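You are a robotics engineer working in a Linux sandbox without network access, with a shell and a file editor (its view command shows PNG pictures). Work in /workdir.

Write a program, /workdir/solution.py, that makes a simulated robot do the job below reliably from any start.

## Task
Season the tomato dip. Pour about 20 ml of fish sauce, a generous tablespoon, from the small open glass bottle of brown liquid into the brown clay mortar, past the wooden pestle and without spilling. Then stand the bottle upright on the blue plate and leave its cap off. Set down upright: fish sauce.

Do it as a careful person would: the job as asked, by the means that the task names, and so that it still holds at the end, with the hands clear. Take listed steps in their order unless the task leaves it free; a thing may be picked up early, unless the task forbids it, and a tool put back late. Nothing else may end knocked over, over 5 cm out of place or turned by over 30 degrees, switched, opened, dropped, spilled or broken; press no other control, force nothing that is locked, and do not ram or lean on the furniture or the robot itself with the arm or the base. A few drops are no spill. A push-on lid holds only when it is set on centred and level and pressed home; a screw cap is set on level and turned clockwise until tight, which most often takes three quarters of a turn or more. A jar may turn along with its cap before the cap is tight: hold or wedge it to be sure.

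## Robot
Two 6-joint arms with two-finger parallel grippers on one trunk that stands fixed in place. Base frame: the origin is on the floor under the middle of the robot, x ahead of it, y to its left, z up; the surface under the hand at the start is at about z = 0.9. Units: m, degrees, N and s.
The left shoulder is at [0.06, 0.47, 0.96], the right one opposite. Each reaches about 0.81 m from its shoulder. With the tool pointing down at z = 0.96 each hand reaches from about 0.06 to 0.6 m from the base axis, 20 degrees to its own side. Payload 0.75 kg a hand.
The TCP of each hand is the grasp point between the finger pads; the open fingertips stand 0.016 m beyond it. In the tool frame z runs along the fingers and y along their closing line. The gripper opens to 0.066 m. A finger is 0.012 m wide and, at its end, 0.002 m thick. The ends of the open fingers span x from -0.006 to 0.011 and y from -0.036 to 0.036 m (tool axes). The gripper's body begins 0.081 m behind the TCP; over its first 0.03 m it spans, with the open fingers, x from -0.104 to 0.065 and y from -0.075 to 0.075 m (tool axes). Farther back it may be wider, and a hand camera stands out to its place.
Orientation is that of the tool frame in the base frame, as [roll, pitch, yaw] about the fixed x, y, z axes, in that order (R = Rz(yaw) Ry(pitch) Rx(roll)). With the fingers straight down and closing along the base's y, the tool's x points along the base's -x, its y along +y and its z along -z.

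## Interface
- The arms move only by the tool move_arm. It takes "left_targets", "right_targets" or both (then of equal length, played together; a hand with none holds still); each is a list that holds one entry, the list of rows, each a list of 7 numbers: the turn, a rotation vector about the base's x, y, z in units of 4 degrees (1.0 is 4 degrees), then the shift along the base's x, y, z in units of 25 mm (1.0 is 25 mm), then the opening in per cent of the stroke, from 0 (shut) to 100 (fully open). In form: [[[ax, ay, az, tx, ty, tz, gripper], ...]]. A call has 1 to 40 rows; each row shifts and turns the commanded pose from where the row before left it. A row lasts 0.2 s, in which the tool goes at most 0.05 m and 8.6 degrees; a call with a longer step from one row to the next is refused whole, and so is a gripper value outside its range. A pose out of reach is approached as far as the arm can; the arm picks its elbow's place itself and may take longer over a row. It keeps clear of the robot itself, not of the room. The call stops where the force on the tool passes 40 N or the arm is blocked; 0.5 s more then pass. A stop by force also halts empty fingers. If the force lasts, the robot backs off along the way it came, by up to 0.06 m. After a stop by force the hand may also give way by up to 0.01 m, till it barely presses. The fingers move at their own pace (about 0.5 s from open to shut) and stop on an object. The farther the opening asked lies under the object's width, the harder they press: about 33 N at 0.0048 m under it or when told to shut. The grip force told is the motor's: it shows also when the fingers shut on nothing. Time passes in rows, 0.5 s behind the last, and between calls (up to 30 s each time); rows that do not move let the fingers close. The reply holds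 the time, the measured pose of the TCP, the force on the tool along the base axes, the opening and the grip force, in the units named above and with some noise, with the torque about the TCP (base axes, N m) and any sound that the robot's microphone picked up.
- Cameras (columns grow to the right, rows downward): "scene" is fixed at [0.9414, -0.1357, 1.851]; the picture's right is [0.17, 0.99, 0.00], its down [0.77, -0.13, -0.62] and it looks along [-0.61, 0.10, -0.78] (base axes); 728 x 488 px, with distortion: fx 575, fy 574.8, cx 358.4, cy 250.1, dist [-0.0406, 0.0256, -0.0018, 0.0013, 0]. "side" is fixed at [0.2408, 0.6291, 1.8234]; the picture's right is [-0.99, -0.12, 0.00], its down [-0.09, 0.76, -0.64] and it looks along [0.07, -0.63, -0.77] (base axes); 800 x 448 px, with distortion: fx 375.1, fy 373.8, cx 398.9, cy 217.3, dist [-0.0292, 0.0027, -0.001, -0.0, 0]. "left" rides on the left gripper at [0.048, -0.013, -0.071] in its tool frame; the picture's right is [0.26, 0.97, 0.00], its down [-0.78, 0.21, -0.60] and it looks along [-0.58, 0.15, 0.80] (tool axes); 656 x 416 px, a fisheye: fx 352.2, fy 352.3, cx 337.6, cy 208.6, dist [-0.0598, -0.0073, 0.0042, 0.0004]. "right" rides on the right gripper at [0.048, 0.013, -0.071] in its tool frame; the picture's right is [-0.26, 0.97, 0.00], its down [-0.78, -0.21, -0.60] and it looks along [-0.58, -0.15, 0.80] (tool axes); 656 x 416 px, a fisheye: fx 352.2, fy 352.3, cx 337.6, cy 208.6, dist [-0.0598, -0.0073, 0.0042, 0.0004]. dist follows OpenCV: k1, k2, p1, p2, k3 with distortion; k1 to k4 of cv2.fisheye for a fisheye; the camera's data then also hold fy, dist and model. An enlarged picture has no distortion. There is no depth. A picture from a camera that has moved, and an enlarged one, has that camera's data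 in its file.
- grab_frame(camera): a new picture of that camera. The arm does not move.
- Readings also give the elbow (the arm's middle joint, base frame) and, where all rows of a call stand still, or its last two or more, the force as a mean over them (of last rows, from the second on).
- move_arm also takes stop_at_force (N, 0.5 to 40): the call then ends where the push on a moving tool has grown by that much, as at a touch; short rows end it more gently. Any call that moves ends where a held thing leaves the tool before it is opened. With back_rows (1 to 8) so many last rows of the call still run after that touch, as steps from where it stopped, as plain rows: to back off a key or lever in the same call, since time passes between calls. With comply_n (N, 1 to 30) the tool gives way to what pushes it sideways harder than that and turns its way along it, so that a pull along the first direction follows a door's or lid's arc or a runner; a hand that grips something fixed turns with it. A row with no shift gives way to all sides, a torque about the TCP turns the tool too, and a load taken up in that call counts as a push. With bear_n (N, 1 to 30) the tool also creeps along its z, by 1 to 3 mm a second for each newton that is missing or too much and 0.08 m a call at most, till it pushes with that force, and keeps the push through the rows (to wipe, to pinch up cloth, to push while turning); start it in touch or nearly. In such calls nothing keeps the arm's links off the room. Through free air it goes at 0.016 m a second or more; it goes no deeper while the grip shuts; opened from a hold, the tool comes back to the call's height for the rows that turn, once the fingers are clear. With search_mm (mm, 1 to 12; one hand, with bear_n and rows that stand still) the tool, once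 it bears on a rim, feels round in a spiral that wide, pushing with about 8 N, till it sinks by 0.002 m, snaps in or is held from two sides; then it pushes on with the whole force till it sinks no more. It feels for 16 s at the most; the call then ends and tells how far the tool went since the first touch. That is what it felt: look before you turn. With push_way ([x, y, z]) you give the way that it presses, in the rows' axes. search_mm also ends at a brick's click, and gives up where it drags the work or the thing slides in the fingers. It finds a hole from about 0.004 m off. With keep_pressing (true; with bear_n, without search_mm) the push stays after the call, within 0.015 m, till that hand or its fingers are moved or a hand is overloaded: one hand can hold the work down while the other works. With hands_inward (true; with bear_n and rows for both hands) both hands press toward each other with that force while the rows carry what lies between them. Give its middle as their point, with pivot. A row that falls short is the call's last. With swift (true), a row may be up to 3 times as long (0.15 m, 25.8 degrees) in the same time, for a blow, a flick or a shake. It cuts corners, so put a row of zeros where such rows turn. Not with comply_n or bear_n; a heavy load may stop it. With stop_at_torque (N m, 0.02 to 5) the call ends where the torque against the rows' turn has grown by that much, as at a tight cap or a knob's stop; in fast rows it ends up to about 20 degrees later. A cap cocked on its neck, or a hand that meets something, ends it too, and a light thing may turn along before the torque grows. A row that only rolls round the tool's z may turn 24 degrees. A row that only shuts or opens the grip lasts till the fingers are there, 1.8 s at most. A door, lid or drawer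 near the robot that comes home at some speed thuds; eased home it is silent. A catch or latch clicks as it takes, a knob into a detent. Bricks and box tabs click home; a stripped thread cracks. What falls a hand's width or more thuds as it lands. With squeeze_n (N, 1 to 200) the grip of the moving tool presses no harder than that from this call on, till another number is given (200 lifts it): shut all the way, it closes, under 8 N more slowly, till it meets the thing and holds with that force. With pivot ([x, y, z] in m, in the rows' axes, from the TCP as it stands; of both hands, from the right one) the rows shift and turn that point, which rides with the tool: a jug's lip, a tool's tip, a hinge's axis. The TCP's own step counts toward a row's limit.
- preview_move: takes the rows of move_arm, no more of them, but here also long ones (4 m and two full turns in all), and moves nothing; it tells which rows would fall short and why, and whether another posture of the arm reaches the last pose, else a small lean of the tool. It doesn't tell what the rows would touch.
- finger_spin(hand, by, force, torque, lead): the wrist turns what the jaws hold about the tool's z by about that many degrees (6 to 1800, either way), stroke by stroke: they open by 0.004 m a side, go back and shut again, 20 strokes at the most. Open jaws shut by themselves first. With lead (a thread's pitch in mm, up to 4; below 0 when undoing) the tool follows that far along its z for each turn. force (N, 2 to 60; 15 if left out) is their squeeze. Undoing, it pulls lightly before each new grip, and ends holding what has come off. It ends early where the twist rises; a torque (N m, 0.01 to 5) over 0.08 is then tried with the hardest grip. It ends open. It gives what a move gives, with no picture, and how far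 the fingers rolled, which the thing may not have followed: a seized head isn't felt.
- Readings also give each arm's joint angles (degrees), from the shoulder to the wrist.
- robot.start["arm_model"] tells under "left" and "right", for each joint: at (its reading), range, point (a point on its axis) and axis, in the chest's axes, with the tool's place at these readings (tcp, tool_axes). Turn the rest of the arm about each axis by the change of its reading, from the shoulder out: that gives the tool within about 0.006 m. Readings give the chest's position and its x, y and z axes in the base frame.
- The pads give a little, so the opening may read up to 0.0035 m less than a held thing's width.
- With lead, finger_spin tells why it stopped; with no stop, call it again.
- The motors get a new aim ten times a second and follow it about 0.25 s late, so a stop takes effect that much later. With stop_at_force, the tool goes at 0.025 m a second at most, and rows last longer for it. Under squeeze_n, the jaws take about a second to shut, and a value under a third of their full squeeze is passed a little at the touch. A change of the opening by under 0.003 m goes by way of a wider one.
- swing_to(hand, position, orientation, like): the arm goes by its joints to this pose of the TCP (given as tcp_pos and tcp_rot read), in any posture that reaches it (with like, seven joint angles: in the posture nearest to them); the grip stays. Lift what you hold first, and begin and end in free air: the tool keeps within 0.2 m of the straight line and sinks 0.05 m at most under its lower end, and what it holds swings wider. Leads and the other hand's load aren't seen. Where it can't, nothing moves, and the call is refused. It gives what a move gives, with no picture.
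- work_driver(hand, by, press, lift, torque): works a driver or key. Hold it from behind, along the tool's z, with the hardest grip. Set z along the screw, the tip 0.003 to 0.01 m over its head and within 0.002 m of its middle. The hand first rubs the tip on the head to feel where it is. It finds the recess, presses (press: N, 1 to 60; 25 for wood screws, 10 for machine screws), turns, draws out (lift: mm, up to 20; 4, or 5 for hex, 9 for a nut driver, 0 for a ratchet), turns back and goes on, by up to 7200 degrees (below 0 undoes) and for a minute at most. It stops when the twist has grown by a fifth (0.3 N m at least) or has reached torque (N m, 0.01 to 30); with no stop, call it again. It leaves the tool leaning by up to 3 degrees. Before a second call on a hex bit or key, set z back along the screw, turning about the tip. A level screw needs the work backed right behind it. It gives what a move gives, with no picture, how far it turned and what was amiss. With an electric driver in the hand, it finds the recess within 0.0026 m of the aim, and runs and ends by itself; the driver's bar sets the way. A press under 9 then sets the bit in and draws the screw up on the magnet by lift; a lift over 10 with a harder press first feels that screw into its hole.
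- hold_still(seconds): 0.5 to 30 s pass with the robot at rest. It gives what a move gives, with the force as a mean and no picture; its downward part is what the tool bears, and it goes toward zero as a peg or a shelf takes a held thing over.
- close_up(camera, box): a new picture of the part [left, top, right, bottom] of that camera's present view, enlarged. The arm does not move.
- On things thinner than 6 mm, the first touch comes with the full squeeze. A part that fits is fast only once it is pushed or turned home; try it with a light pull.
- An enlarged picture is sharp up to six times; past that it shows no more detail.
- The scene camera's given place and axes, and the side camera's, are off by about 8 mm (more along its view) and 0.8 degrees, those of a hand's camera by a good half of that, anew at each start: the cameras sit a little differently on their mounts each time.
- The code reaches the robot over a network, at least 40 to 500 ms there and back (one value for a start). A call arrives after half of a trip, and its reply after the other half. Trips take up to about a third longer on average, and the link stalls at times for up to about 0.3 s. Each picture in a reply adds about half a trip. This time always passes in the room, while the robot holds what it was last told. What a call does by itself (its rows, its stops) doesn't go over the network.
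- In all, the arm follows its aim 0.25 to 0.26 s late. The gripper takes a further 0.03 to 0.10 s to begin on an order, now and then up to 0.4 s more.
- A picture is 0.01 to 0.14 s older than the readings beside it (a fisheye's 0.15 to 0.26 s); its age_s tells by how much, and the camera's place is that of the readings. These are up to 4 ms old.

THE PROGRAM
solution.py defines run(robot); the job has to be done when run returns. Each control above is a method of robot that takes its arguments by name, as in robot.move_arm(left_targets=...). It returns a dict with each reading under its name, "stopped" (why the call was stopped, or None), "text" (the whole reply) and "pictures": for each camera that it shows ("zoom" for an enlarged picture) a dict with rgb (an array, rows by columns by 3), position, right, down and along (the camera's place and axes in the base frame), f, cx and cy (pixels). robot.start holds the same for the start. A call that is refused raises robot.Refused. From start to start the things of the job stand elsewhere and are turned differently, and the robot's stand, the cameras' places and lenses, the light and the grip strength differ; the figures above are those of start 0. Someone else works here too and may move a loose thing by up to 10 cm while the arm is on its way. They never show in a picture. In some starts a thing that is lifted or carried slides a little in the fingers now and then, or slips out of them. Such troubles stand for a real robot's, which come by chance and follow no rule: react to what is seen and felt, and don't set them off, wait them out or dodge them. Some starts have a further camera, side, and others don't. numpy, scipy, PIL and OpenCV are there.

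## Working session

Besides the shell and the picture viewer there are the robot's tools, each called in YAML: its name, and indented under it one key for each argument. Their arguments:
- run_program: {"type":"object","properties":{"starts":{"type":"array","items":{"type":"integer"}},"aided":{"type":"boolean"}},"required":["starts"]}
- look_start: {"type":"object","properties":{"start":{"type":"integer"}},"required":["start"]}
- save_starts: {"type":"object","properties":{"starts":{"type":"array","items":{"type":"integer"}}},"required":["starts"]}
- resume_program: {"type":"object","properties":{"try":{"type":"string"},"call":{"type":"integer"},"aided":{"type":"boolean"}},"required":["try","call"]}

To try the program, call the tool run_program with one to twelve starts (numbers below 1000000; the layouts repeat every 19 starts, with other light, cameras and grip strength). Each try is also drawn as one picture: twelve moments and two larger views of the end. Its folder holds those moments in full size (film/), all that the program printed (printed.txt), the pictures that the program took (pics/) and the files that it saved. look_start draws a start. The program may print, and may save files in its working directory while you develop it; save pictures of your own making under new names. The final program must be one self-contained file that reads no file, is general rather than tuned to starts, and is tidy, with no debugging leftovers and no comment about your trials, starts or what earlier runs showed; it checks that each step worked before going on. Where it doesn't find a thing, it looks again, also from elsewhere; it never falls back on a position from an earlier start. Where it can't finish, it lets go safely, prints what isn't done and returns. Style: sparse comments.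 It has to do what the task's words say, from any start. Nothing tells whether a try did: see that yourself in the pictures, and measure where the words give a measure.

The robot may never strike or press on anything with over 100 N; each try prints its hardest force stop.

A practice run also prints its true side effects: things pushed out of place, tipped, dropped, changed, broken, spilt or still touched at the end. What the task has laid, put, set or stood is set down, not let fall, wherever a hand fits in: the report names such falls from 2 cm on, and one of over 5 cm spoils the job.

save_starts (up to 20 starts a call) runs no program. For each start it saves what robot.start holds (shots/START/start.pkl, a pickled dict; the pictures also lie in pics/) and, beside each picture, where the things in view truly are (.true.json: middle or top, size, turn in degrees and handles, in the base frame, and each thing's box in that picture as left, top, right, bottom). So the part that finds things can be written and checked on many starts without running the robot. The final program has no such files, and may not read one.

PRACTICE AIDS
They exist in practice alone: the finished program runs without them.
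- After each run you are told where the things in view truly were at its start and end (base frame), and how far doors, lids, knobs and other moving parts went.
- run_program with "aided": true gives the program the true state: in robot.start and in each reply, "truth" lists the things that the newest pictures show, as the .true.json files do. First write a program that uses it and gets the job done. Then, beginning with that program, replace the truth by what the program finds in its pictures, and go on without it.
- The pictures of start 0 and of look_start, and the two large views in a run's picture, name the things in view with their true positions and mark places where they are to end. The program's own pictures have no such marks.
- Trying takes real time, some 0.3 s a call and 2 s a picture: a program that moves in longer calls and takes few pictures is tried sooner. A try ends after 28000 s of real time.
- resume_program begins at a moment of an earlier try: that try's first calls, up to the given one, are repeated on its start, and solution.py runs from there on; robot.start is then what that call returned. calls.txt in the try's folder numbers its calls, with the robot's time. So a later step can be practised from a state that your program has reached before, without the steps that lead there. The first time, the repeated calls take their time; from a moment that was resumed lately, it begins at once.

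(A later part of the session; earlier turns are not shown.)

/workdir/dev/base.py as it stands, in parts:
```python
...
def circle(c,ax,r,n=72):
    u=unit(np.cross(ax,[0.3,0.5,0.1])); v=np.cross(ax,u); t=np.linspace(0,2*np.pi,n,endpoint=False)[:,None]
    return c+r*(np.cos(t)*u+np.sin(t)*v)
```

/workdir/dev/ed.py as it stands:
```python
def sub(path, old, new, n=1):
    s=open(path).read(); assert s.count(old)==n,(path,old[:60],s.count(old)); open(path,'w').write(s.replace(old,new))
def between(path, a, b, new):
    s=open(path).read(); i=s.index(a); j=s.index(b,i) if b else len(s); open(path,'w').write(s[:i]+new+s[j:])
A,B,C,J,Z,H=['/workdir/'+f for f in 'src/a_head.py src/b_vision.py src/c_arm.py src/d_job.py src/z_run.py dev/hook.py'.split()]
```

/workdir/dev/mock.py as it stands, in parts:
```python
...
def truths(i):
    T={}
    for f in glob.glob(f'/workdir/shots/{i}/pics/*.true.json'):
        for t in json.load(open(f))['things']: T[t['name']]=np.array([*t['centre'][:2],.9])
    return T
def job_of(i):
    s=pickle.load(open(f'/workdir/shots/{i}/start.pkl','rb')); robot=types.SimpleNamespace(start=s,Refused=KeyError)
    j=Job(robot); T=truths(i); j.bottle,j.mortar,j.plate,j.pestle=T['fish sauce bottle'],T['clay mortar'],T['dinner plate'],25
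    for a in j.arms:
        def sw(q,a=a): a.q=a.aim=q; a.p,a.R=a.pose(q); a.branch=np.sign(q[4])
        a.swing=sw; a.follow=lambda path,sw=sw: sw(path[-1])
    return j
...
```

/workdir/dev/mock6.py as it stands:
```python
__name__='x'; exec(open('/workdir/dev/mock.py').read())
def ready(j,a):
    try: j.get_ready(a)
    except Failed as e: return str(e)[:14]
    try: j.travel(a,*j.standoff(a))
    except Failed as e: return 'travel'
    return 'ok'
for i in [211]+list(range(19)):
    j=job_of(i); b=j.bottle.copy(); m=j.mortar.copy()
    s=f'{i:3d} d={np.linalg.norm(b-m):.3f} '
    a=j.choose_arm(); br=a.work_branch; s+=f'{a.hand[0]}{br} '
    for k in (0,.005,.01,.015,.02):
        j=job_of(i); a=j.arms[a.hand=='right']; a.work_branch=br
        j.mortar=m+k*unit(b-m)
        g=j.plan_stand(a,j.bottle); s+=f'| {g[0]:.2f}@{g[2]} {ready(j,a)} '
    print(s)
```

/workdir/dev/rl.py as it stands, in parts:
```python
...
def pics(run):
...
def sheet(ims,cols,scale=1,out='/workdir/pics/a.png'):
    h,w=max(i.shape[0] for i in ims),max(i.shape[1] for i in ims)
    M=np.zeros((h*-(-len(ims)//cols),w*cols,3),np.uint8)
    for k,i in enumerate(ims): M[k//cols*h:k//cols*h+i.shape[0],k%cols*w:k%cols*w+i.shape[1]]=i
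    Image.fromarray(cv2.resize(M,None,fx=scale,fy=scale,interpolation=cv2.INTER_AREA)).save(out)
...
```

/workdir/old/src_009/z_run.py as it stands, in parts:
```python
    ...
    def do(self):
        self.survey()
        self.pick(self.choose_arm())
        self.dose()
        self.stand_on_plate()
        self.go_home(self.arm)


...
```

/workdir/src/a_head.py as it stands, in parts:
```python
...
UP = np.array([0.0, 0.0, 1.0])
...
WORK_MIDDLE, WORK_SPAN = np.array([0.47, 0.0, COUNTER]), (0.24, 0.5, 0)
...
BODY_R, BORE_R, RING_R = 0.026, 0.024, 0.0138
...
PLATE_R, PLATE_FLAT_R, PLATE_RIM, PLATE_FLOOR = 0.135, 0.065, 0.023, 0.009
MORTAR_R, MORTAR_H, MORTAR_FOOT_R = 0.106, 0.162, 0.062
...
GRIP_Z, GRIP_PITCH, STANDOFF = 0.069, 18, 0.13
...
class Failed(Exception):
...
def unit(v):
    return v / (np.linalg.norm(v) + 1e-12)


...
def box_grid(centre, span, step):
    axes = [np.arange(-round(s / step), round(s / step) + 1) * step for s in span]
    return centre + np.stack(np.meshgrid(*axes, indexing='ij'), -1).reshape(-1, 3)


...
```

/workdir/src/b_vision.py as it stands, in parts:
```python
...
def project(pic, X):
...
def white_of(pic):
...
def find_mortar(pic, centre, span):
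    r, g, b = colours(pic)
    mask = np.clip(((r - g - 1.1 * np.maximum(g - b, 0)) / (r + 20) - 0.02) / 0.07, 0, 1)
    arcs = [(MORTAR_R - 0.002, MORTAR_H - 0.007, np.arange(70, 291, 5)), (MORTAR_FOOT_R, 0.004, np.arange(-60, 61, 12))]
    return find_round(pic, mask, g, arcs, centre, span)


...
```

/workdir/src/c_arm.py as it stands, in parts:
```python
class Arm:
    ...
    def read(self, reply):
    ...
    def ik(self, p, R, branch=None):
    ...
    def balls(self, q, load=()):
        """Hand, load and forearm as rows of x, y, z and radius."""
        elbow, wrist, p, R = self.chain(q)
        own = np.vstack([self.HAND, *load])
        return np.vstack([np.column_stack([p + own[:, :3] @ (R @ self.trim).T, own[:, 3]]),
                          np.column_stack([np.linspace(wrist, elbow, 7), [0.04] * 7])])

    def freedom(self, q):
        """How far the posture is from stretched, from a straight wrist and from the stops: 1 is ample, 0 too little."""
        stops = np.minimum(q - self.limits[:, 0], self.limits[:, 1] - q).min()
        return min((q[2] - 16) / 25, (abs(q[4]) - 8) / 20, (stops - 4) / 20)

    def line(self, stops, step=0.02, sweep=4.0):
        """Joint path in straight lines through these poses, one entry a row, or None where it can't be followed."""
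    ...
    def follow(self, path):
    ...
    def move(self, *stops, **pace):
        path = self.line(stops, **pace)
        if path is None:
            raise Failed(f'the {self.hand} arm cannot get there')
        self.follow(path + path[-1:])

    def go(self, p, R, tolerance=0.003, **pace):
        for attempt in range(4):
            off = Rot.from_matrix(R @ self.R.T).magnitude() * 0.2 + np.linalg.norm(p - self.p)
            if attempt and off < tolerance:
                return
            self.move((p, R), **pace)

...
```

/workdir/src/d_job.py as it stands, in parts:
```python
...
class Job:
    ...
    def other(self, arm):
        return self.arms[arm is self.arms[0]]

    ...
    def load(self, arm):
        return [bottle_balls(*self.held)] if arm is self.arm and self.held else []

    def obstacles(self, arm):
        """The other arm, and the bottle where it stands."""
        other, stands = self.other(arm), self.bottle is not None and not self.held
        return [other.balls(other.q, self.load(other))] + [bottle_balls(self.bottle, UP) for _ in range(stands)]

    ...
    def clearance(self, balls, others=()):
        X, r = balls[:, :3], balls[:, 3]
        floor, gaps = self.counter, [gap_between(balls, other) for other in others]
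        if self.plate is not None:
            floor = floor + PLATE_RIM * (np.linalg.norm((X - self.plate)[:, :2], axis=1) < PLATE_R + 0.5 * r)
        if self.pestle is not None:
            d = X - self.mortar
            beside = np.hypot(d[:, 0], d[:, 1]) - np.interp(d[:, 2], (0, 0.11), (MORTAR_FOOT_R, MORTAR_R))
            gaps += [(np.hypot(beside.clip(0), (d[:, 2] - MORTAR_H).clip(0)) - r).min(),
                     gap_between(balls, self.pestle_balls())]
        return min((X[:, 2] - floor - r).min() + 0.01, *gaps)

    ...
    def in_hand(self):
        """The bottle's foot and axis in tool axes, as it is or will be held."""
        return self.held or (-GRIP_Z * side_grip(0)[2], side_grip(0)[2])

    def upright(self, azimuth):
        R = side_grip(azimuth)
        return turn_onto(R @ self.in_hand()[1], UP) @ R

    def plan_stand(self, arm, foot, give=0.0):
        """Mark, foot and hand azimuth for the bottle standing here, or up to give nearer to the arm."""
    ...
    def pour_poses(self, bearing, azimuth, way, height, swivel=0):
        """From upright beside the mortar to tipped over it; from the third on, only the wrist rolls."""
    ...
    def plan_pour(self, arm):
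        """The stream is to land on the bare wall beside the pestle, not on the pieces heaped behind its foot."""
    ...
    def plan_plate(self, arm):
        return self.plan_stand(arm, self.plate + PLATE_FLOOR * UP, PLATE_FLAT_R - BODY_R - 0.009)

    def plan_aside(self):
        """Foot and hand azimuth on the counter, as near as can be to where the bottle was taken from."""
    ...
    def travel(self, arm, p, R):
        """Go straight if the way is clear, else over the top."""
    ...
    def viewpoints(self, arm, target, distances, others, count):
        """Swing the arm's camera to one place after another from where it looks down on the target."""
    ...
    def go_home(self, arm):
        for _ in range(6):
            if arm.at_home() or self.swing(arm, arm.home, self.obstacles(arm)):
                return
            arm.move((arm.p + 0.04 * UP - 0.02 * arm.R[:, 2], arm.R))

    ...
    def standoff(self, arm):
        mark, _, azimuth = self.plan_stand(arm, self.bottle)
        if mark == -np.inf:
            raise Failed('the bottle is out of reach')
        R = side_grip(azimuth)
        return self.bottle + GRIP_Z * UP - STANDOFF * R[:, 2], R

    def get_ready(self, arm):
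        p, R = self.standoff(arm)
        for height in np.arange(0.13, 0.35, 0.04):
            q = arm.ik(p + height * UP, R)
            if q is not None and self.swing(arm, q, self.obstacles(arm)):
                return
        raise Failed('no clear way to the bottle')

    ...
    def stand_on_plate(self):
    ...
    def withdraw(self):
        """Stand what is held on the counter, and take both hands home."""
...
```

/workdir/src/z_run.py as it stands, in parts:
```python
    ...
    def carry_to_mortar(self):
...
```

```bash
cd /workdir && cat > dev/mock7.py <<'E'
__name__='x'; exec(open('/workdir/dev/mock.py').read())
for i in (2,11,7):
  j=job_of(i); print(i,j.bottle,j.mortar,j.plate)
  for a,br in itertools.product(j.arms,(1,-1)):
    a.work_branch=br
    print(' ',a.hand,br,'pour',round(j.plan_pour(a)[0],2),'stand',j.plan_stand(a,j.bottle)[::2],'plate',j.plan_plate(a)[::2])
    if (a.hand,br) not in ((('right',-1),) if i!=7 else (('left',1),)): continue
    for az in range(-50,21,5):
        R=j.upright(az); p=j.bottle-R@j.in_hand()[0]; s=f'    az {az:4d} '
        for P in (p,p+.04*UP,p-STANDOFF*R[:,2]):
            q=a.ik(P,R)
            if q is None: s+='| noik '; continue
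            B=a.balls(q); c=[j.clearance(B[k:k+1]) for k in range(len(B))]
            s+=f'| fr {a.freedom(q):.2f} el {q[2]:.0f} w {q[3]:.0f} {q[4]:.0f} c {min(c)*1e3:.0f}#{np.argmin(c)} '
        print(s)
E
python3 dev/mock7.py
```

```text
2 [ 0.46 -0.1   0.9 ] [ 0.47 -0.25  0.9 ] [0.37 0.13 0.9 ]
  left 1 pour -inf stand (np.float64(0.7435340374342747), -30) plate (np.float64(1.6538123599069667), -5)
  left -1 pour -inf stand (np.float64(0.7435340374342748), -30) plate (np.float64(1.6084952324102313), -15)
  right 1 pour -0.47 stand (np.float64(0.7309565124055438), -30) plate (np.float64(1.4430998959875472), 35)
  right -1 pour 1.02 stand (np.float64(0.6030123775815227), -20) plate (np.float64(1.4430998959875447), 35)
    az  -50 | fr -0.39 el 26 w 111 -109 c 23#25 | fr -0.50 el 20 w 109 -111 c 17#0 | noik 
    az  -45 | fr -0.08 el 37 w 112 -103 c 23#25 | fr -0.19 el 33 w 110 -105 c 15#0 | noik 
    az  -40 | fr 0.20 el 45 w 111 -97 c 29#0 | fr 0.10 el 42 w 110 -99 c 13#0 | noik 
    az  -35 | fr 0.47 el 53 w 110 -92 c 28#0 | fr 0.38 el 50 w 109 -93 c 12#0 | fr -0.33 el 33 w 111 -108 c 63#25 
    az  -30 | fr 0.73 el 59 w 108 -86 c 27#0 | fr 0.65 el 56 w 108 -88 c 11#0 | fr -0.02 el 47 w 112 -101 c 63#25 
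    az  -25 | fr 0.99 el 65 w 106 -81 c 26#0 | fr 0.91 el 63 w 107 -83 c 10#0 | fr 0.26 el 58 w 111 -96 c 86#24 
    az  -20 | fr 1.25 el 71 w 103 -76 c 25#1 | fr 1.18 el 68 w 105 -77 c 9#1 | fr 0.53 el 68 w 110 -90 c 86#24 
    az  -15 | fr 1.50 el 76 w 100 -71 c 23#2 | fr 1.44 el 73 w 102 -72 c 7#2 | fr 0.79 el 76 w 108 -85 c 86#24 
    az  -10 | fr 1.75 el 81 w 97 -66 c 19#3 | fr 1.71 el 78 w 100 -67 c 3#2 | fr 1.05 el 84 w 105 -80 c 80#0 
    az   -5 | fr 1.92 el 85 w 93 -61 c 15#3 | fr 1.97 el 83 w 96 -62 c 1#2 | fr 1.30 el 91 w 102 -75 c 72#0 
    az    0 | fr 2.03 el 89 w 89 -56 c 9#4 | fr 2.23 el 87 w 93 -56 c -4#3 | fr 1.56 el 98 w 99 -70 c 63#0 
    az    5 | fr 2.14 el 93 w 84 -51 c 2#5 | fr 2.14 el 90 w 89 -51 c -9#4 | fr 1.83 el 104 w 95 -64 c 54#0 
    az   10 | fr 1.92 el 96 w 78 -46 c -6#12 | fr 1.87 el 94 w 84 -45 c -15#5 | fr 2.10 el 110 w 90 -59 c 45#0 
    az   15 | fr 1.69 el 99 w 71 -42 c -15#12 | fr 1.60 el 97 w 78 -40 c -18#5 | fr 2.26 el 115 w 84 -53 c 36#0 
    az   20 | fr 1.46 el 101 w 63 -37 c -20#12 | fr 1.33 el 99 w 72 -35 c -20#12 | fr 1.95 el 120 w 77 -47 c 26#0 
11 [ 0.43 -0.09  0.9 ] [ 0.47 -0.25  0.9 ] [0.36 0.16 0.9 ]
  left 1 pour -inf stand (np.float64(1.1181494300530759), -30) plate (np.float64(1.642496470188351), -5)
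  left -1 pour -inf stand (np.float64(1.1181494300530734), -30) plate (np.float64(1.596113119841896), -15)
  right 1 pour -0.4 stand (np.float64(1.0724151985608263), -20) plate (np.float64(1.3440302841408327), 40)
  right -1 pour 1.02 stand (np.float64(0.9368281439398402), -10) plate (np.float64(1.3440302841408327), 40)
    az  -50 | fr -0.45 el 31 w 113 -110 c 45#0 | fr -0.56 el 26 w 110 -112 c 29#0 | noik 
    az  -45 | fr -0.16 el 40 w 113 -104 c 43#0 | fr -0.27 el 36 w 111 -106 c 27#0 | noik 
    az  -40 | fr 0.11 el 48 w 112 -99 c 41#0 | fr 0.01 el 45 w 111 -101 c 25#0 | fr -0.82 el 9 w 107 -117 c 63#25 
    az  -35 | fr 0.38 el 55 w 111 -93 c 39#0 | fr 0.28 el 52 w 110 -95 c 23#0 | fr -0.44 el 34 w 112 -110 c 86#24 
    az  -30 | fr 0.63 el 61 w 109 -88 c 37#0 | fr 0.54 el 59 w 109 -90 c 21#0 | fr -0.14 el 47 w 112 -104 c 86#24 
    az  -25 | fr 0.89 el 67 w 107 -83 c 36#0 | fr 0.80 el 65 w 107 -85 c 20#0 | fr 0.14 el 58 w 112 -98 c 86#24 
    az  -20 | fr 1.14 el 73 w 104 -78 c 35#0 | fr 1.06 el 70 w 105 -80 c 19#0 | fr 0.40 el 68 w 111 -93 c 86#24 
    az  -15 | fr 1.38 el 78 w 101 -73 c 34#0 | fr 1.32 el 75 w 103 -75 c 18#0 | fr 0.66 el 76 w 109 -88 c 86#24 
    az  -10 | fr 1.63 el 82 w 98 -68 c 33#1 | fr 1.58 el 80 w 100 -69 c 17#1 | fr 0.91 el 84 w 107 -83 c 86#24 
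    az   -5 | fr 1.87 el 87 w 94 -64 c 30#2 | fr 1.84 el 84 w 97 -64 c 14#2 | fr 1.16 el 91 w 104 -78 c 86#24 
    az    0 | fr 2.08 el 91 w 90 -59 c 26#3 | fr 2.10 el 89 w 94 -59 c 11#2 | fr 1.41 el 98 w 101 -73 c 84#0 
    az    5 | fr 2.19 el 95 w 85 -54 c 21#4 | fr 2.28 el 92 w 90 -54 c 8#3 | fr 1.67 el 104 w 97 -68 c 76#0 
    az   10 | fr 2.06 el 98 w 80 -49 c 14#5 | fr 2.01 el 96 w 85 -48 c 3#4 | fr 1.93 el 110 w 92 -62 c 67#0 
    az   15 | fr 1.82 el 101 w 73 -44 c 7#12 | fr 1.74 el 99 w 80 -43 c -3#5 | fr 2.21 el 115 w 87 -57 c 58#0 
    az   20 | fr 1.60 el 104 w 65 -40 c -2#12 | fr 1.47 el 101 w 74 -37 c -10#5 | fr 2.13 el 120 w 81 -51 c 48#0 
7 [0.48 0.11 0.9 ] [ 0.47 -0.05  0.9 ] [0.41 0.32 0.9 ]
  left 1 pour 1.07 stand (np.float64(0.9278854268607374), -25) plate (np.float64(1.6078121561992396), 20)
    az  -50 | fr 0.77 el 104 w -148 27 c 23#24 | fr 0.66 el 102 w -139 21 c 24#0 | fr 1.06 el 127 w -134 29 c 63#24 
    az  -45 | fr 0.17 el 105 w -164 25 c 23#25 | fr 0.48 el 102 w -158 18 c 22#0 | fr 0.54 el 128 w -155 24 c 63#24 
    az  -40 | fr -0.39 el 105 w 178 24 c 23#25 | fr -0.36 el 103 w 178 17 c 21#0 | fr -0.35 el 129 w 177 22 c 63#24 
    az  -35 | fr 0.28 el 105 w 161 25 c 23#25 | fr 0.52 el 102 w 154 18 c 20#0 | fr 0.70 el 128 w 151 25 c 63#25 
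    az  -30 | fr 0.87 el 104 w 146 27 c 23#25 | fr 0.69 el 102 w 136 22 c 19#1 | fr 1.11 el 126 w 131 30 c 63#25 
    az  -25 | fr 1.13 el 103 w 132 31 c 33#2 | fr 0.92 el 100 w 122 26 c 17#2 | fr 1.43 el 124 w 117 37 c 83#6 
    az  -20 | fr 1.33 el 101 w 122 35 c 30#3 | fr 1.17 el 98 w 112 31 c 14#2 | fr 1.76 el 120 w 107 43 c 86#7 
    az  -15 | fr 1.55 el 99 w 113 39 c 26#3 | fr 1.44 el 96 w 104 37 c 11#2 | fr 2.08 el 116 w 99 50 c 83#0 
    az  -10 | fr 1.78 el 96 w 105 44 c 20#4 | fr 1.71 el 94 w 98 42 c 7#3 | fr 2.37 el 111 w 93 55 c 74#0 
    az   -5 | fr 2.02 el 93 w 99 48 c 13#5 | fr 1.99 el 90 w 93 48 c 2#4 | fr 2.46 el 106 w 88 61 c 65#0 
    az    0 | fr 2.04 el 89 w 94 53 c 5#12 | fr 2.24 el 87 w 89 53 c -4#5 | fr 2.55 el 100 w 83 67 c 56#0 
    az    5 | fr 1.92 el 85 w 89 58 c -4#12 | fr 2.12 el 83 w 85 59 c -11#5 | fr 2.44 el 93 w 80 72 c 47#0 
    az   10 | fr 1.80 el 81 w 85 63 c -13#12 | fr 1.99 el 79 w 82 64 c -17#5 | fr 2.22 el 86 w 76 77 c 37#0 
    az   15 | fr 1.68 el 76 w 81 68 c -20#12 | fr 1.85 el 74 w 79 69 c -20#12 | fr 1.99 el 79 w 74 82 c 26#1 
    az   20 | fr 1.54 el 71 w 78 73 c -20#12 | fr 1.71 el 69 w 76 75 c -20#12 | fr 1.73 el 71 w 72 87 c 15#1 
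  left -1 pour 0.36 stand (np.float64(0.9278854268607376), -25) plate (np.float64(1.4405742131320223), 5)
  right 1 pour 0.45 stand (np.float64(-inf), -90) plate (np.float64(-inf), -90)
  right -1 pour 0.53 stand (np.float64(-inf), -90) plate (np.float64(-inf), -90)
```

```bash
cd /workdir && python3 - <<'E'
import json,glob
for f in glob.glob('shots/211/pics/*scene.true.json'):
    for t in json.load(open(f))['things']:
        if t['name'] in('clay mortar','wooden pestle','fish sauce bottle','dinner plate'): print(t)
E
cat dev/rim0.py | head -30
```

```text
{'name': 'fish sauce bottle', 'centre': [0.458, -0.098, 0.986], 'size': [0.052, 0.052, 0.173], 'yaw': 71.0, 'tilt': 0, 'foot_top_z': [0.9, 1.073], 'box': [267, 260, 293, 325]}
{'name': 'clay mortar', 'centre': [0.47, -0.25, 0.981], 'size': [0.212, 0.212, 0.162], 'yaw': -90.0, 'tilt': 0, 'foot_top_z': [0.9, 1.062], 'box': [212, 202, 301, 292]}
{'name': 'dinner plate', 'centre': [0.372, 0.132, 0.912], 'size': [0.27, 0.266, 0.025], 'yaw': 88.0, 'tilt': 0, 'foot_top_z': [0.9, 0.925], 'box': [283, 327, 412, 431]}
{'name': 'wooden pestle', 'centre': [0.529, -0.223, 1.058], 'size': [0.054, 0.054, 0.299], 'yaw': -168.0, 'tilt': 28, 'foot_top_z': [0.913, 1.203], 'box': [191, 200, 263, 253]}
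import sys,glob,pickle,numpy as np,cv2
sys.path.insert(0,'/workdir')
exec(open('/workdir/src/a_head.py').read()); exec(open('/workdir/src/b_vision.py').read())
ims=[]
for d in sorted(glob.glob('runs/029_*')):
    try: D=pickle.load(open(d+'/rim.pkl','rb'))
    except Exception as e: print(d,e); continue
    pic=D['pic']; im=pic['rgb'].copy()
    a=np.radians(np.arange(0,360,5)); 
    for r,c in ((0.085,(0,255,0)),(0.1,(0,255,255))):
        X=D['mortar']+MORTAR_H*UP+r*np.c_[np.cos(a),np.sin(a),0*a]
        for uv in project(pic,X):
            if np.isfinite(uv).all(): cv2.circle(im,tuple(np.int32(uv).tolist()),1,c,-1)
    cv2.putText(im,d[-8:]+D['hand'],(5,20),0,0.6,(255,255,0),2)
    ims.append(im)
    print(d,D['hand'],D['mortar'],D['truth']['clay mortar'],pic['position'],pic['rgb'].shape)
h=max(i.shape[0] for i in ims); w=max(i.shape[1] for i in ims)
ims=[np.pad(i,((0,h-i.shape[0]),(0,w-i.shape[1]),(0,0))) for i in ims]
while len(ims)%3: ims.append(ims[0]*0)
cv2.imwrite('pics/a.png',np.vstack([np.hstack(ims[i:i+3]) for i in range(0,len(ims),3)])[...,::-1])
```

```bash
cd /workdir && cat > dev/prof.py <<'E'
exec(open('/workdir/dev/rl.py').read().split("if __name__")[0])
ims=[]
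for run in ('034_start140','030_start204','030_start201'):
  P=pics(run)
  for n in sorted(P):
    p=P[n]
    if p['call']=='close_up' and p['camera'] in('right','left'): print(run,n,p['file'].split('/')[-1],p['position']); break
for i in (2,5,7,140,150,160):
    s=pickle.load(open(f'/workdir/shots/{i}/start.pkl','rb')); pic=dict(s['pictures']['scene']); pic['white']=white_of(pic); pic['unsure']=np.array(pic['along'])
    for k in 'position right down along'.split(): pic[k]=np.array(pic[k])
    m=find_mortar(pic,WORK_MIDDLE,WORK_SPAN)[0]
    c=project(pic,m+.08*UP); S=5; x0,y0=(c-55).astype(int)
    im=cv2.resize(pic['rgb'][y0:y0+110,x0:x0+110],None,fx=S,fy=S,interpolation=cv2.INTER_CUBIC)
    im=(255*(im/255.)**.6).astype(np.uint8)
    a=np.radians(np.arange(0,360,6))
    for z,r,col in ((0.004,.062,(0,255,0)),(.07,.082,(255,255,0)),(.11,.094,(0,255,255)),(.155,.106,(255,0,255))):
        for u in project(pic,m+z*UP+r*np.c_[np.cos(a),np.sin(a),0*a]): cv2.circle(im,tuple(int(v) for v in (u-[x0,y0]+.5)*S),1,col,-1)
    ims.append(im)
sheet(ims,3,.9)
E
python3 dev/prof.py
```

```text
034_start140 22 022_zoom.png [0.2852 0.1515 0.9857]
030_start204 15 017_zoom.png [ 0.2259 -0.0297  0.9888]
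030_start201 12 013_zoom.png [ 0.2099 -0.046   0.9882]
```

View /workdir/pics/a.png

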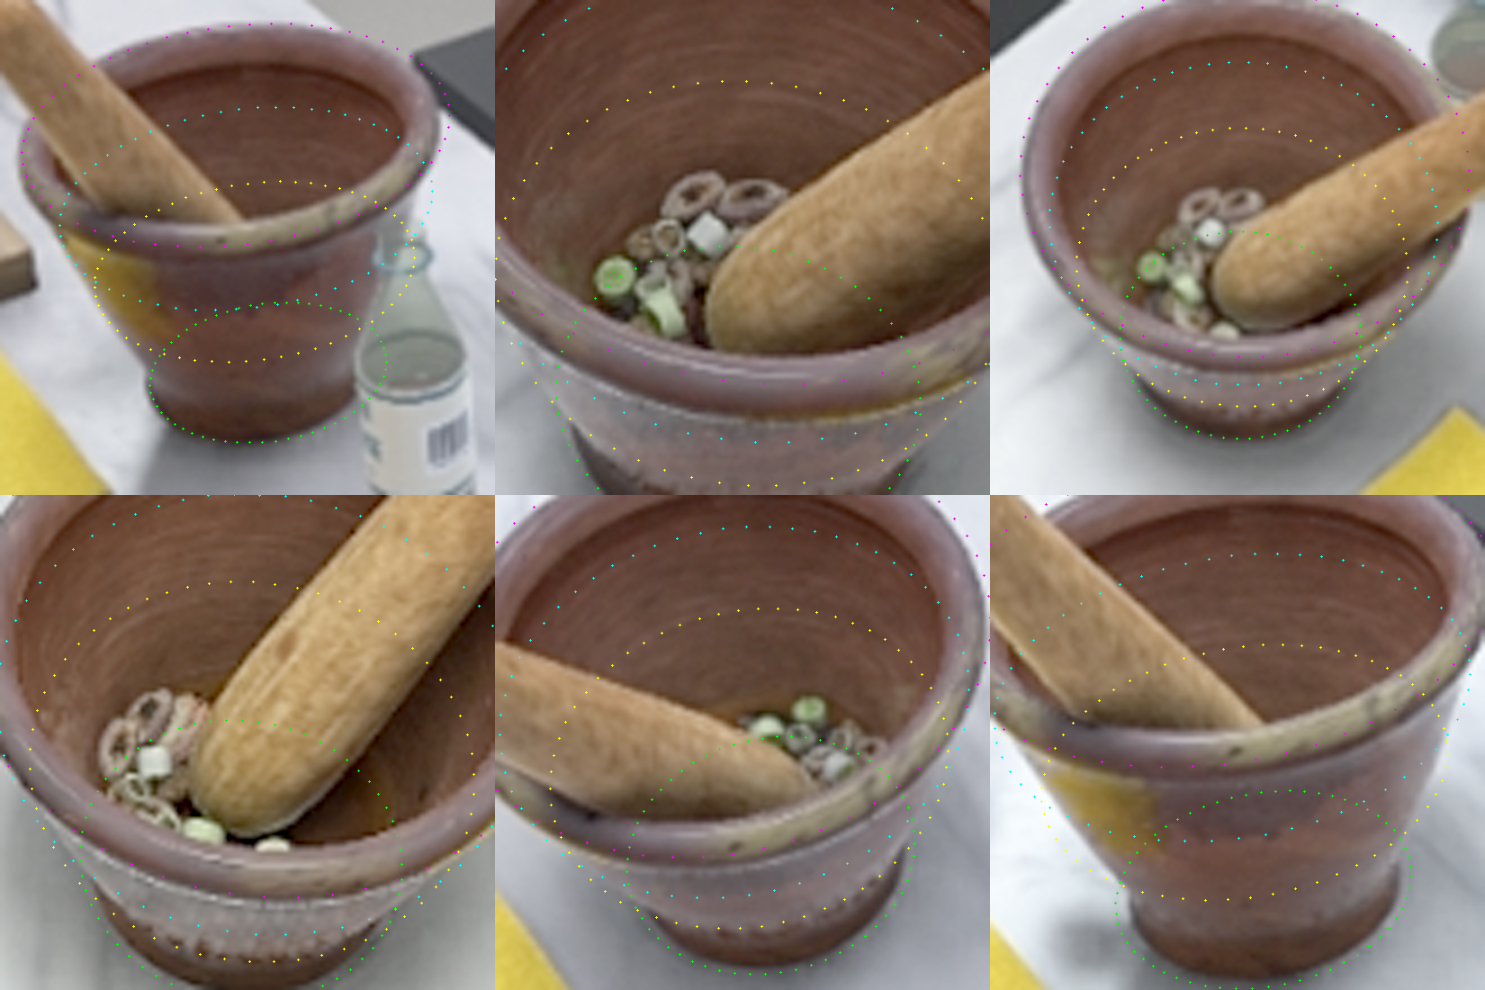

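```bash
cd /workdir && python3 - <<'E'
exec(open('/workdir/dev/ed.py').read())
sub(J,"(0, 0.11), (MORTAR_FOOT_R","(0, 0.14), (MORTAR_FOOT_R")
E
python3 dev/mock6.py | cut -c1-130 | sed -n '1p;9p;13p;18p'
python3 - <<'E'
__name__='x'; exec(open('/workdir/dev/mock.py').read())
np.set_printoptions(precision=3)
for i in range(19):
    T=truths(i); b,m,p=T['fish sauce bottle'],T['clay mortar'],T['dinner plate']
    print(i,m[:2],(b-m)[:2],(p-m)[:2],round(np.linalg.norm(b-p),3))
E
nproc
```

```text
211 d=0.152 r-1 | 0.87@-15 ok | 0.71@-15 ok | 0.56@-20 ok | -inf@-90 the bottle is  | -inf@-90 the bottle is  
  7 d=0.162 l1 | 1.16@-20 ok | 1.02@-25 ok | 0.89@-25 ok | 0.73@-25 ok | 0.57@-30 ok 
 11 d=0.161 r-1 | 1.18@-5 ok | 1.04@-10 ok | 0.89@-10 ok | 0.72@-10 ok | 0.56@-15 ok 
 16 d=0.160 r-1 | 1.10@-10 ok | 0.95@-10 ok | 0.82@-15 ok | 0.66@-15 ok | 0.49@-20 ok 
0 [ 0.47 -0.25] [-0.1   0.17] [-0.088  0.506] 0.336
1 [ 0.52 -0.2 ] [-0.008  0.19 ] [-0.092  0.434] 0.258
2 [ 0.47 -0.25] [-0.012  0.152] [-0.098  0.382] 0.246
3 [ 0.47 -0.25] [-0.066  0.195] [-0.106  0.416] 0.225
4 [ 0.52 -0.2 ] [0.019 0.209] [-0.113  0.442] 0.268
5 [ 0.52 -0.2 ] [-0.064  0.161] [-0.088  0.424] 0.264
6 [ 0.47 -0.05] [-0.01   0.179] [-0.06  0.37] 0.197
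7 [ 0.47 -0.05] [0.01  0.162] [-0.06  0.37] 0.219
8 [ 0.47 -0.05] [-0.034  0.173] [-0.06  0.37] 0.199
9 [ 0.47 -0.25] [-0.04   0.168] [-0.112  0.445] 0.286
10 [ 0.47 -0.05] [-0.002  0.168] [-0.107  0.382] 0.238
11 [ 0.47 -0.25] [-0.036  0.157] [-0.109  0.41 ] 0.263
12 [ 0.52 -0.3 ] [-0.041  0.17 ] [-0.09   0.392] 0.227
13 [ 0.47 -0.3 ] [-0.103  0.169] [-0.112  0.417] 0.248
14 [ 0.47 -0.3 ] [0.003 0.178] [-0.06  0.37] 0.202
15 [ 0.47 -0.25] [-0.009  0.174] [-0.06  0.37] 0.203
16 [ 0.47 -0.25] [-0.02   0.159] [-0.104  0.421] 0.275
17 [ 0.52 -0.25] [-0.098  0.181] [-0.06  0.37] 0.193
18 [ 0.52 -0.25] [-0.063  0.172] [-0.106  0.385] 0.217
2
```

```bash
cd /workdir && python3 - <<'E'
exec(open('/workdir/dev/ed.py').read())
between(J,"    def plan_aside(self):","    # Moving",'''    def plan_aside(self):
        """Foot and hand azimuth on the counter near where the bottle was taken from, in reach of the arm next due."""
        spots = [foot for foot in box_grid(self.taken_from, (0.08, 0.08, 0), 0.02)
                 if np.linalg.norm((foot - self.plate)[:2]) > PLATE_R + BODY_R + 0.01
                 and np.linalg.norm((foot - self.mortar)[:2]) > MORTAR_R + BODY_R + 0.01]
        spots.sort(key=lambda foot: np.linalg.norm(foot - self.taken_from))
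        hand_on = self.dosed or self.plan_pour(self.arm)[0] == -np.inf
        for arms, least in itertools.product([self.arms] * int(hand_on) + [[self.arm]], (0.8, 0)):
            for foot in spots:
                if all(self.plan_stand(arm, foot)[0] > least for arm in arms):
                    return self.plan_stand(self.arm, foot)[1:]
        raise Failed('no free place for the bottle')

    def choose_arm(self):
        """The arm for what is left to do. One that can't do it all hands the bottle on by way of the counter."""
        options = []
        for arm, branch in itertools.product(self.arms, (1, -1)):
            arm.work_branch = branch
            to_bottle, to_plate = self.plan_stand(arm, self.bottle)[0], self.plan_plate(arm)[0]
            to_goal = to_plate if self.dosed else self.plan_pour(arm)[0]
            marks = np.clip([to_bottle, to_goal, to_plate], (-np.inf, -9, -1), 1.2)
            options.append((marks @ [1, 2, 1], to_goal, arm, branch))
        mark, _, arm, arm.work_branch = max(options, key=lambda option: option[0])
        if -np.inf in (mark, max(option[1] for option in options)):
            raise Failed('the bottle or its goal is out of reach')
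        return arm

''')
E
cat > dev/mc.py <<'E'
__name__='x'; exec(open('/workdir/dev/mock.py').read())
seed,N=int(sys.argv[1]),int(sys.argv[2]); rng=np.random.default_rng(seed)
def put(a,p,R):
    a.move((p,R))
for k in range(N):
    j=job_of(0); j.pestle=rng.choice([15,20,25,30])
    j.mortar=np.array([rng.uniform(.46,.53),rng.uniform(-.32,.0),.9])
    while True:
        j.bottle=j.mortar+[rng.uniform(-.11,.03),rng.uniform(.135,.215),0]; j.plate=j.mortar+[rng.uniform(-.12,-.055),rng.uniform(.36,.51),0]
        if np.linalg.norm(j.bottle-j.plate)>.18 and np.linalg.norm(j.bottle-j.mortar)>.14: break
    s=f'm {j.mortar[:2]} b {j.bottle[:2]} d {np.linalg.norm(j.bottle-j.mortar):.3f} p {j.plate[:2]}: '; t0=time.process_time()
    j.locate=lambda *a:None; j.measure_hold=lambda:True
    def lower(p,R): j.arm.move((p,R))
    j.lower=lower
    done=False
    for it in range(4):
        try:
            j.withdraw()
            if j.dosed and np.linalg.norm((j.bottle-j.plate)[:2])<PLATE_FLAT_R: done=True; break
            a=j.arm=j.choose_arm(); s+=f'{a.hand[0]}{a.work_branch} '
            j.get_ready(a); p,R=j.standoff(a); j.travel(a,p,R); a.go(j.bottle+GRIP_Z*UP,R); j.taken_from=j.bottle; j.held=j.in_hand(); a.move((a.p+.035*UP,a.R))
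            if not j.dosed:
                plan=j.carry_to_mortar(); P=j.pour_poses(*plan); free=j.other(a)
                sweep=np.vstack([a.balls(q,j.load(a)) for q in [a.ik(*p) for p in P] if q is not None]); target=a.p+a.R@(j.held[0]+.075*j.held[1])
                n=0
                for _ in j.viewpoints(free,target,(.26,.32,.38),[sweep],4): n=1; break
                a.move(*P[1:3]); a.move(P[1],P[0]); j.dosed=True; s+=f'pour h{plan[3]} '+('' if n else 'NOVIEW ')
            j.stand_on_plate()
        except Failed as e: s+=f'<{e}> '
    print('OK  ' if done and '<' not in s and 'NOVIEW' not in s else 'ok  ' if done else 'FAIL',s,round(time.process_time()-t0),flush=True)
E
(OMP_NUM_THREADS=1 timeout 550 python3 dev/mc.py 1 60 > /tmp/mc1.txt 2>&1 &  OMP_NUM_THREADS=1 timeout 550 python3 dev/mc.py 2 60 > /tmp/mc2.txt 2>&1; wait); cat /tmp/mc[12].txt | cut -c1-4 | sort | uniq -c; grep -hv '^OK' /tmp/mc[12].txt | cut -c1-260
```

```text
      2 FAIL
    115 OK  
      3 ok  
ok   m [ 0.51 -0.23] b [ 0.47 -0.02] d 0.218 p [0.46 0.24]: r-1 pour h0.06 <the right arm does not reach the plate> l1  2
ok   m [ 0.51 -0.23] b [ 0.51 -0.05] d 0.177 p [0.4  0.28]: r-1 pour h0.06 <the right arm does not reach the plate> l1  2
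ok   m [ 0.53 -0.23] b [ 0.52 -0.06] d 0.171 p [0.42 0.27]: r-1 pour h0.06 <the right arm does not reach the plate> l1  2
FAIL m [ 0.52 -0.2 ] b [ 0.54 -0.01] d 0.184 p [0.45 0.22]: r-1 <no clear way for the hand> r-1 <no clear way for the hand> r-1 <no clear way for the hand> r-1 <no clear way for the hand>  5
FAIL m [ 0.5  -0.32] b [ 0.42 -0.18] d 0.159 p [0.44 0.08]: r-1 <no clear way for the hand> r-1 <no clear way for the hand> r-1 <no clear way for the hand> r-1 <no clear way for the hand>  5
```

```bash
cd /workdir && sed -i 's/except Failed as e: s+=f.<{e}> ./except Failed as e:\n            import traceback; s+=f"<{e} @{[f.name for f in traceback.extract_tb(e.__traceback__)][1:]}> "/' dev/mc.py && python3 - <<'E'
import re
s=open('/workdir/dev/mc.py').read()
s=s.replace("    s=f'm {j.mortar","    if len(sys.argv)>3 and not np.allclose(j.mortar[:2],eval(sys.argv[3]),atol=.006): continue\n    s=f'm {j.mortar")
open('/workdir/dev/mc.py','w').write(s)
E
python3 dev/mc.py 1 60 '(.52,-.2)' | cut -c1-250; python3 dev/mc.py 2 60 '(.52,-.2)'| cut -c1-250;python3 dev/mc.py 2 60 '(.5,-.32)'| cut -c1-250
```

```text
FAIL m [ 0.52 -0.2 ] b [ 0.54 -0.01] d 0.184 p [0.45 0.22]: r-1 <no clear way for the hand @['carry_to_mortar', 'travel']> r-1 <no clear way for the hand @['carry_to_mortar', 'travel']> r-1 <no clear way for the hand @['carry_to_mortar', 'travel']> r
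OK   m [ 0.5  -0.32] b [ 0.41 -0.17] d 0.176 p [0.41 0.09]: r-1 pour h0.06  1
FAIL m [ 0.5  -0.32] b [ 0.42 -0.18] d 0.159 p [0.44 0.08]: r-1 <no clear way for the hand @['carry_to_mortar', 'travel']> r-1 <no clear way for the hand @['carry_to_mortar', 'travel']> r-1 <no clear way for the hand @['carry_to_mortar', 'travel']> r
```

```bash
cd /workdir && python3 - <<'E'
s=open('/workdir/dev/mc.py').read()
s=s.replace("            if not j.dosed:\n","""            if len(sys.argv)>4 and it==0:
                mk,plan=j.plan_pour(a); p,R=j.pour_poses(*plan)[0]; print('plan',mk,plan,'from',a.p,a.q,'to',p,a.ik(p,R)); top=max(a.p[2],p[2])
                overs=[[(np.r_[a.p[:2],z],a.R),(np.r_[p[:2],z],R)] for z in top+np.arange(0,.26,.05)]
                for via in [[],overs[0][:1]]+overs:
                    path=a.line(via+[(p,R)])
                    print([a.ik(*v) for v in via], None if path is None else (np.array([j.clearance(a.balls(q,j.load(a)),j.obstacles(a)) for q in [a.q]+path])*1e3).round().astype(int).tolist())
            if not j.dosed:
""")
open('/workdir/dev/mc.py','w').write(s)
E
python3 dev/mc.py 1 60 '(.52,-.2)' v | cut -c1-330; python3 dev/mc.py 2 60 '(.52,-.2)' v| cut -c1-330;python3 dev/mc.py 2 60 '(.5,-.32)' v| cut -c1-330 | tail -10
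```

```text
plan 0.97504489609603 (np.int64(100), 10, 1, 0.06, np.float64(20.0)) from [ 0.54 -0.01  1.  ] [ 57.94  58.79  41.32 105.08 -61.3  -88.14] to [0.5  0.03 1.07] [  55.31   39.49   62.47  106.99  -25.16 -100.34]
[] [23, 22, 22, 21, 20, 18, 19, 20, 21, 21, 22, 24, 25, 26, 27]
[array([  57.94,   57.18,   31.26,  110.73,  -64.9 , -100.58])] [23, 21, 17, 16, 17, 22, 24, 24, 25, 25, 26, 26, 27, 28, 29, 29, 28, 27, 27, 27, 27]
[array([  57.94,   57.18,   31.26,  110.73,  -64.9 , -100.58]), array([  55.31,   39.49,   62.47,  106.99,  -25.16, -100.34])] [23, 21, 17, 16, 17, 22, 24, 24, 25, 25, 26, 26, 27, 28, 29, 29, 28, 27, 27, 27, 27, 27]
[array([  57.94,   60.37,   15.61,  115.54,  -69.82, -113.  ]), array([  55.31,   38.04,   55.21,  122.58,  -28.85, -117.8 ])] [23, 22, 19, 16, 16, 20, 30, 41, 48, 49, 50, 50, 51, 53, 56, 60, 64, 67, 67, 67, 66, 66, 66, 66, 66, 59, 44, 31, 27]
[None, array([  55.31,   38.39,   45.07,  134.88,  -35.01, -132.25])] None
[None, array([  55.31,   41.75,   29.65,  144.36,  -44.25, -144.5 ])] None
[None, None] None
[None, None] None
FAIL m [ 0.52 -0.2 ] b [ 0.54 -0.01] d 0.184 p [0.45 0.22]: r-1 <no clear way for the hand @['carry_to_mortar', 'travel']> r-1 <no clear way for the hand @['carry_to_mortar', 'travel']> r-1 <no clear way for the hand @['carry_to_mortar', 'travel']> r-1 <no clear way for the hand @['carry_to_mortar', 'travel']>  5
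plan 0.8261668558507073 (np.int64(95), 0, 1, 0.06, np.float64(20.0)) from [ 0.42 -0.18  1.  ] [ 59.36  18.91 108.79  86.36 -55.07 -56.12] to [ 0.52 -0.09  1.07] [ 47.6   26.77  82.53  91.69 -26.16 -82.71]
[] [27, 27, 27, 26, 24, 20, 19, 18, 20, 24, 26, 27, 28]
[array([ 59.36,  12.05, 102.62,  95.48, -55.29, -72.02])] [27, 26, 22, 16, 13, 13, 13, 13, 15, 18, 21, 24, 26, 27, 29, 28, 28, 28]
[array([ 59.36,  12.05, 102.62,  95.48, -55.29, -72.02]), array([ 47.6 ,  26.77,  82.53,  91.69, -26.16, -82.71])] [27, 26, 22, 16, 13, 13, 13, 13, 15, 18, 21, 24, 26, 27, 29, 28, 28, 28, 28]
[array([ 59.36,   8.82,  96.32, 101.85, -56.73, -83.39]), array([  47.6 ,   24.32,   76.21,  108.77,  -27.74, -101.83])] [27, 26, 24, 19, 14, 13, 16, 23, 23, 25, 25, 26, 27, 30, 36, 43, 52, 63, 67, 66, 66, 66, 60, 45, 32, 28]
[array([ 59.36,   7.12,  88.54, 107.61, -59.14, -94.2 ]), array([  47.6 ,   23.3 ,   68.05,  123.27,  -31.81, -118.5 ])] [27, 26, 24, 21, 17, 13, 13, 20, 23, 26, 33, 41, 48, 52, 54, 54, 55, 57, 61, 67, 74, 82, 91, 98, 102, 104, 101, 93, 82, 66, 50, 37, 30, 28]
[array([  59.36,    6.98,   79.14,  112.63,  -62.44, -104.47]), array([  47.6 ,   23.96,   57.54,  134.32,  -38.02, -131.92])] [27, 27, 25, 23, 19, 15, 13, 14, 23, 24, 29, 39, 51, 63, 74, 84, 91, 95, 97, 97, 98, 99, 102, 105, 111, 117, 123, 129, 133, 134, 132, 127, 120, 110, 100, 86, 71, 56, 43, 34, 29, 28]
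[array([  59.36,    8.48,   67.77,  116.92,  -66.59, -114.41]), array([  47.6 ,   26.92,   43.38,  142.54,  -46.43, -142.98])] [27, 27, 25, 23, 20, 17, 13, 13, 17, 23, 25, 32, 43, 57, 72, 86, 100, 113, 123, 132, 138, 142, 143, 144, 144, 145, 147, 150, 154, 159, 164, 166, 167, 167, 167, 165, 159, 149, 138, 126, 114, 104, 90, 77, 
[array([  59.36,   12.  ,   53.44,  120.53,  -71.79, -124.54]), array([  47.6 ,   35.27,   19.25,  149.25,  -59.54, -154.04])] [27, 27, 26, 24, 21, 18, 14, 13, 14, 23, 24, 29, 40, 55, 71, 88, 105, 121, 136, 150, 162, 173, 181, 187, 190, 192, 192, 192, 189, 185, 182, 180, 179, 180, 181, 182, 183, 182, 180, 178, 174, 170, 167, 158
FAIL m [ 0.5  -0.32] b [ 0.42 -0.18] d 0.159 p [0.44 0.08]: r-1 <no clear way for the hand @['carry_to_mortar', 'travel']> r-1 <no clear way for the hand @['carry_to_mortar', 'travel']> r-1 <no clear way for the hand @['carry_to_mortar', 'travel']> r-1 <no clear way for the hand @['carry_to_mortar', 'travel']>  5
```

```bash
cd /workdir && python3 - <<'E'
exec(open('/workdir/dev/ed.py').read())
between(J,"    def travel(self, arm, p, R):","    def viewpoints",'''    def travel(self, arm, p, R):
        """Go straight, round the mortar or over the top: by the first way that is clear, else by the widest."""
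        self.go_home(self.other(arm))
        others, top = self.obstacles(arm), max(arm.p[2], p[2])
        aside = [(arm.p + 0.02 * UP + 0.025 * unit((arm.p - self.mortar) * [1, 1, 0]), arm.R)]
        overs = [[(np.r_[arm.p[:2], z], arm.R), (np.r_[p[:2], z], R)] for z in top + np.arange(0, 0.26, 0.05)]
        widest, best = 0.01, None
        for via in [[], overs[0][:1], aside] + overs:
            path = arm.line(via + [(p, R)]) if widest < np.inf else None
            if path is not None:
                gaps = [self.clearance(arm.balls(q, self.load(arm)), others) for q in [arm.q] + path]
                room = np.inf if min(gaps) > min(0.02, gaps[0] - 0.004, gaps[-1] - 0.004) else min(gaps)
                if room > widest:
                    widest, best = room, path
        if best is None:
            raise Failed('no clear way for the hand')
        arm.follow(best)
        arm.go(p, R)

''')
E
(OMP_NUM_THREADS=1 timeout 570 python3 dev/mc.py 1 300 > /tmp/mc1.txt 2>&1 &  OMP_NUM_THREADS=1 timeout 570 python3 dev/mc.py 2 300 > /tmp/mc2.txt 2>&1; wait); cat /tmp/mc[12].txt | cut -c1-4 | sort | uniq -c; grep -hv '^OK' /tmp/mc[12].txt | cut -c1-230 | sort
```

```text
      2 FAIL
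    571 OK  
     27 ok  
FAIL m [ 0.51 -0.28] b [ 0.54 -0.14] d 0.140 p [0.44 0.2 ]: r-1 <no clear way to the bottle @['get_ready']> r-1 <no clear way to the bottle @['get_ready']> r-1 <no clear way to the bottle @['get_ready']> r-1 <no clear way to the b
FAIL m [ 0.52 -0.23] b [ 0.54 -0.08] d 0.153 p [0.43 0.15]: r-1 <no clear way to the bottle @['get_ready']> r-1 <no clear way to the bottle @['get_ready']> r-1 <no clear way to the bottle @['get_ready']> r-1 <no clear way to the b
ok   m [ 0.48 -0.21] b [ 0.44 -0.06] d 0.157 p [0.38 0.28]: r-1 pour h0.06 <the right arm does not reach the plate @['stand_on_plate']> l1  2
ok   m [ 0.48 -0.23] b [ 0.48 -0.02] d 0.213 p [0.4  0.27]: r-1 pour h0.06 <the right arm does not reach the plate @['stand_on_plate']> l1  2
ok   m [ 0.49 -0.21] b [ 0.4  -0.06] d 0.180 p [0.38 0.3 ]: r-1 pour h0.06 <the right arm does not reach the plate @['stand_on_plate']> l1  2
ok   m [ 0.5  -0.24] b [ 0.43 -0.04] d 0.207 p [0.43 0.25]: r-1 pour h0.06 <the right arm does not reach the plate @['stand_on_plate']> l1  2
ok   m [ 0.5 -0.2] b [ 0.42 -0.06] d 0.164 p [0.42 0.3 ]: r-1 pour h0.06 <the right arm does not reach the plate @['stand_on_plate']> l1  2
ok   m [ 0.5 -0.2] b [ 0.44 -0.06] d 0.153 p [0.45 0.28]: r-1 pour h0.06 <the right arm does not reach the plate @['stand_on_plate']> l1  2
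ok   m [ 0.51 -0.19] b [ 0.41 -0.06] d 0.174 p [0.4  0.31]: r-1 pour h0.06 <the right arm does not reach the plate @['stand_on_plate']> l1  2
ok   m [ 0.51 -0.19] b [0.44 0.02] d 0.223 p [0.41 0.27]: r-1 pour h0.06 <the right arm does not reach the plate @['stand_on_plate']> l1  2
ok   m [ 0.51 -0.2 ] b [ 0.45 -0.02] d 0.189 p [0.43 0.28]: r-1 pour h0.06 <the right arm does not reach the plate @['stand_on_plate']> l1  2
ok   m [ 0.51 -0.21] b [ 0.53 -0.05] d 0.167 p [0.44 0.27]: r-1 pour h0.06 <the right arm does not reach the plate @['stand_on_plate']> l1  2
ok   m [ 0.51 -0.22] b [ 0.5  -0.04] d 0.179 p [0.45 0.25]: r-1 pour h0.06 <the right arm does not reach the plate @['stand_on_plate']> l1  2
ok   m [ 0.51 -0.23] b [ 0.47 -0.02] d 0.218 p [0.46 0.24]: r-1 pour h0.06 <the right arm does not reach the plate @['stand_on_plate']> l1  2
ok   m [ 0.51 -0.23] b [ 0.51 -0.05] d 0.177 p [0.4  0.28]: r-1 pour h0.06 <the right arm does not reach the plate @['stand_on_plate']> l1  2
ok   m [ 0.52 -0.18] b [ 0.53 -0.02] d 0.154 p [0.42 0.24]: l-1 <the left arm cannot get there @['move']> l-1 <the left arm cannot get there @['move']> l1 pour h0.06  4
ok   m [ 0.52 -0.19] b [ 0.45 -0.05] d 0.155 p [0.42 0.29]: r-1 pour h0.06 <the right arm does not reach the plate @['stand_on_plate']> l1  2
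ok   m [ 0.52 -0.2 ] b [ 0.43 -0.02] d 0.195 p [0.44 0.28]: r-1 pour h0.06 <the right arm does not reach the plate @['stand_on_plate']> l1  2
ok   m [ 0.52 -0.2 ] b [ 0.49 -0.06] d 0.147 p [0.42 0.29]: r-1 pour h0.06 <the right arm does not reach the plate @['stand_on_plate']> l1  2
ok   m [ 0.52 -0.2 ] b [0.48 0.01] d 0.213 p [0.42 0.27]: r-1 pour h0.06 <the right arm does not reach the plate @['stand_on_plate']> l1  2
ok   m [ 0.52 -0.21] b [ 0.42 -0.02] d 0.215 p [0.45 0.25]: r-1 pour h0.06 <the right arm does not reach the plate @['stand_on_plate']> l1  2
ok   m [ 0.52 -0.21] b [ 0.48 -0.04] d 0.179 p [0.42 0.26]: r-1 pour h0.06 <the right arm does not reach the plate @['stand_on_plate']> l1  2
ok   m [ 0.52 -0.23] b [ 0.44 -0.03] d 0.212 p [0.44 0.26]: r-1 pour h0.06 <the right arm does not reach the plate @['stand_on_plate']> l1  2
ok   m [ 0.52 -0.23] b [ 0.45 -0.07] d 0.174 p [0.41 0.26]: r-1 pour h0.06 <the right arm does not reach the plate @['stand_on_plate']> l1  2
ok   m [ 0.52 -0.24] b [ 0.52 -0.07] d 0.169 p [0.46 0.25]: r-1 pour h0.06 <the right arm does not reach the plate @['stand_on_plate']> l1  2
ok   m [ 0.53 -0.18] b [ 0.52 -0.01] d 0.170 p [0.42 0.28]: r-1 pour h0.06 <the right arm does not reach the plate @['stand_on_plate']> l1  2
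ok   m [ 0.53 -0.19] b [ 0.45 -0.02] d 0.187 p [0.45 0.28]: r-1 pour h0.06 <the right arm does not reach the plate @['stand_on_plate']> l1  2
ok   m [ 0.53 -0.22] b [ 0.43 -0.01] d 0.228 p [0.42 0.25]: r-1 pour h0.06 <the right arm does not reach the plate @['stand_on_plate']> l1  2
ok   m [ 0.53 -0.23] b [ 0.52 -0.06] d 0.171 p [0.42 0.27]: r-1 pour h0.06 <the right arm does not reach the plate @['stand_on_plate']> l1  2
```

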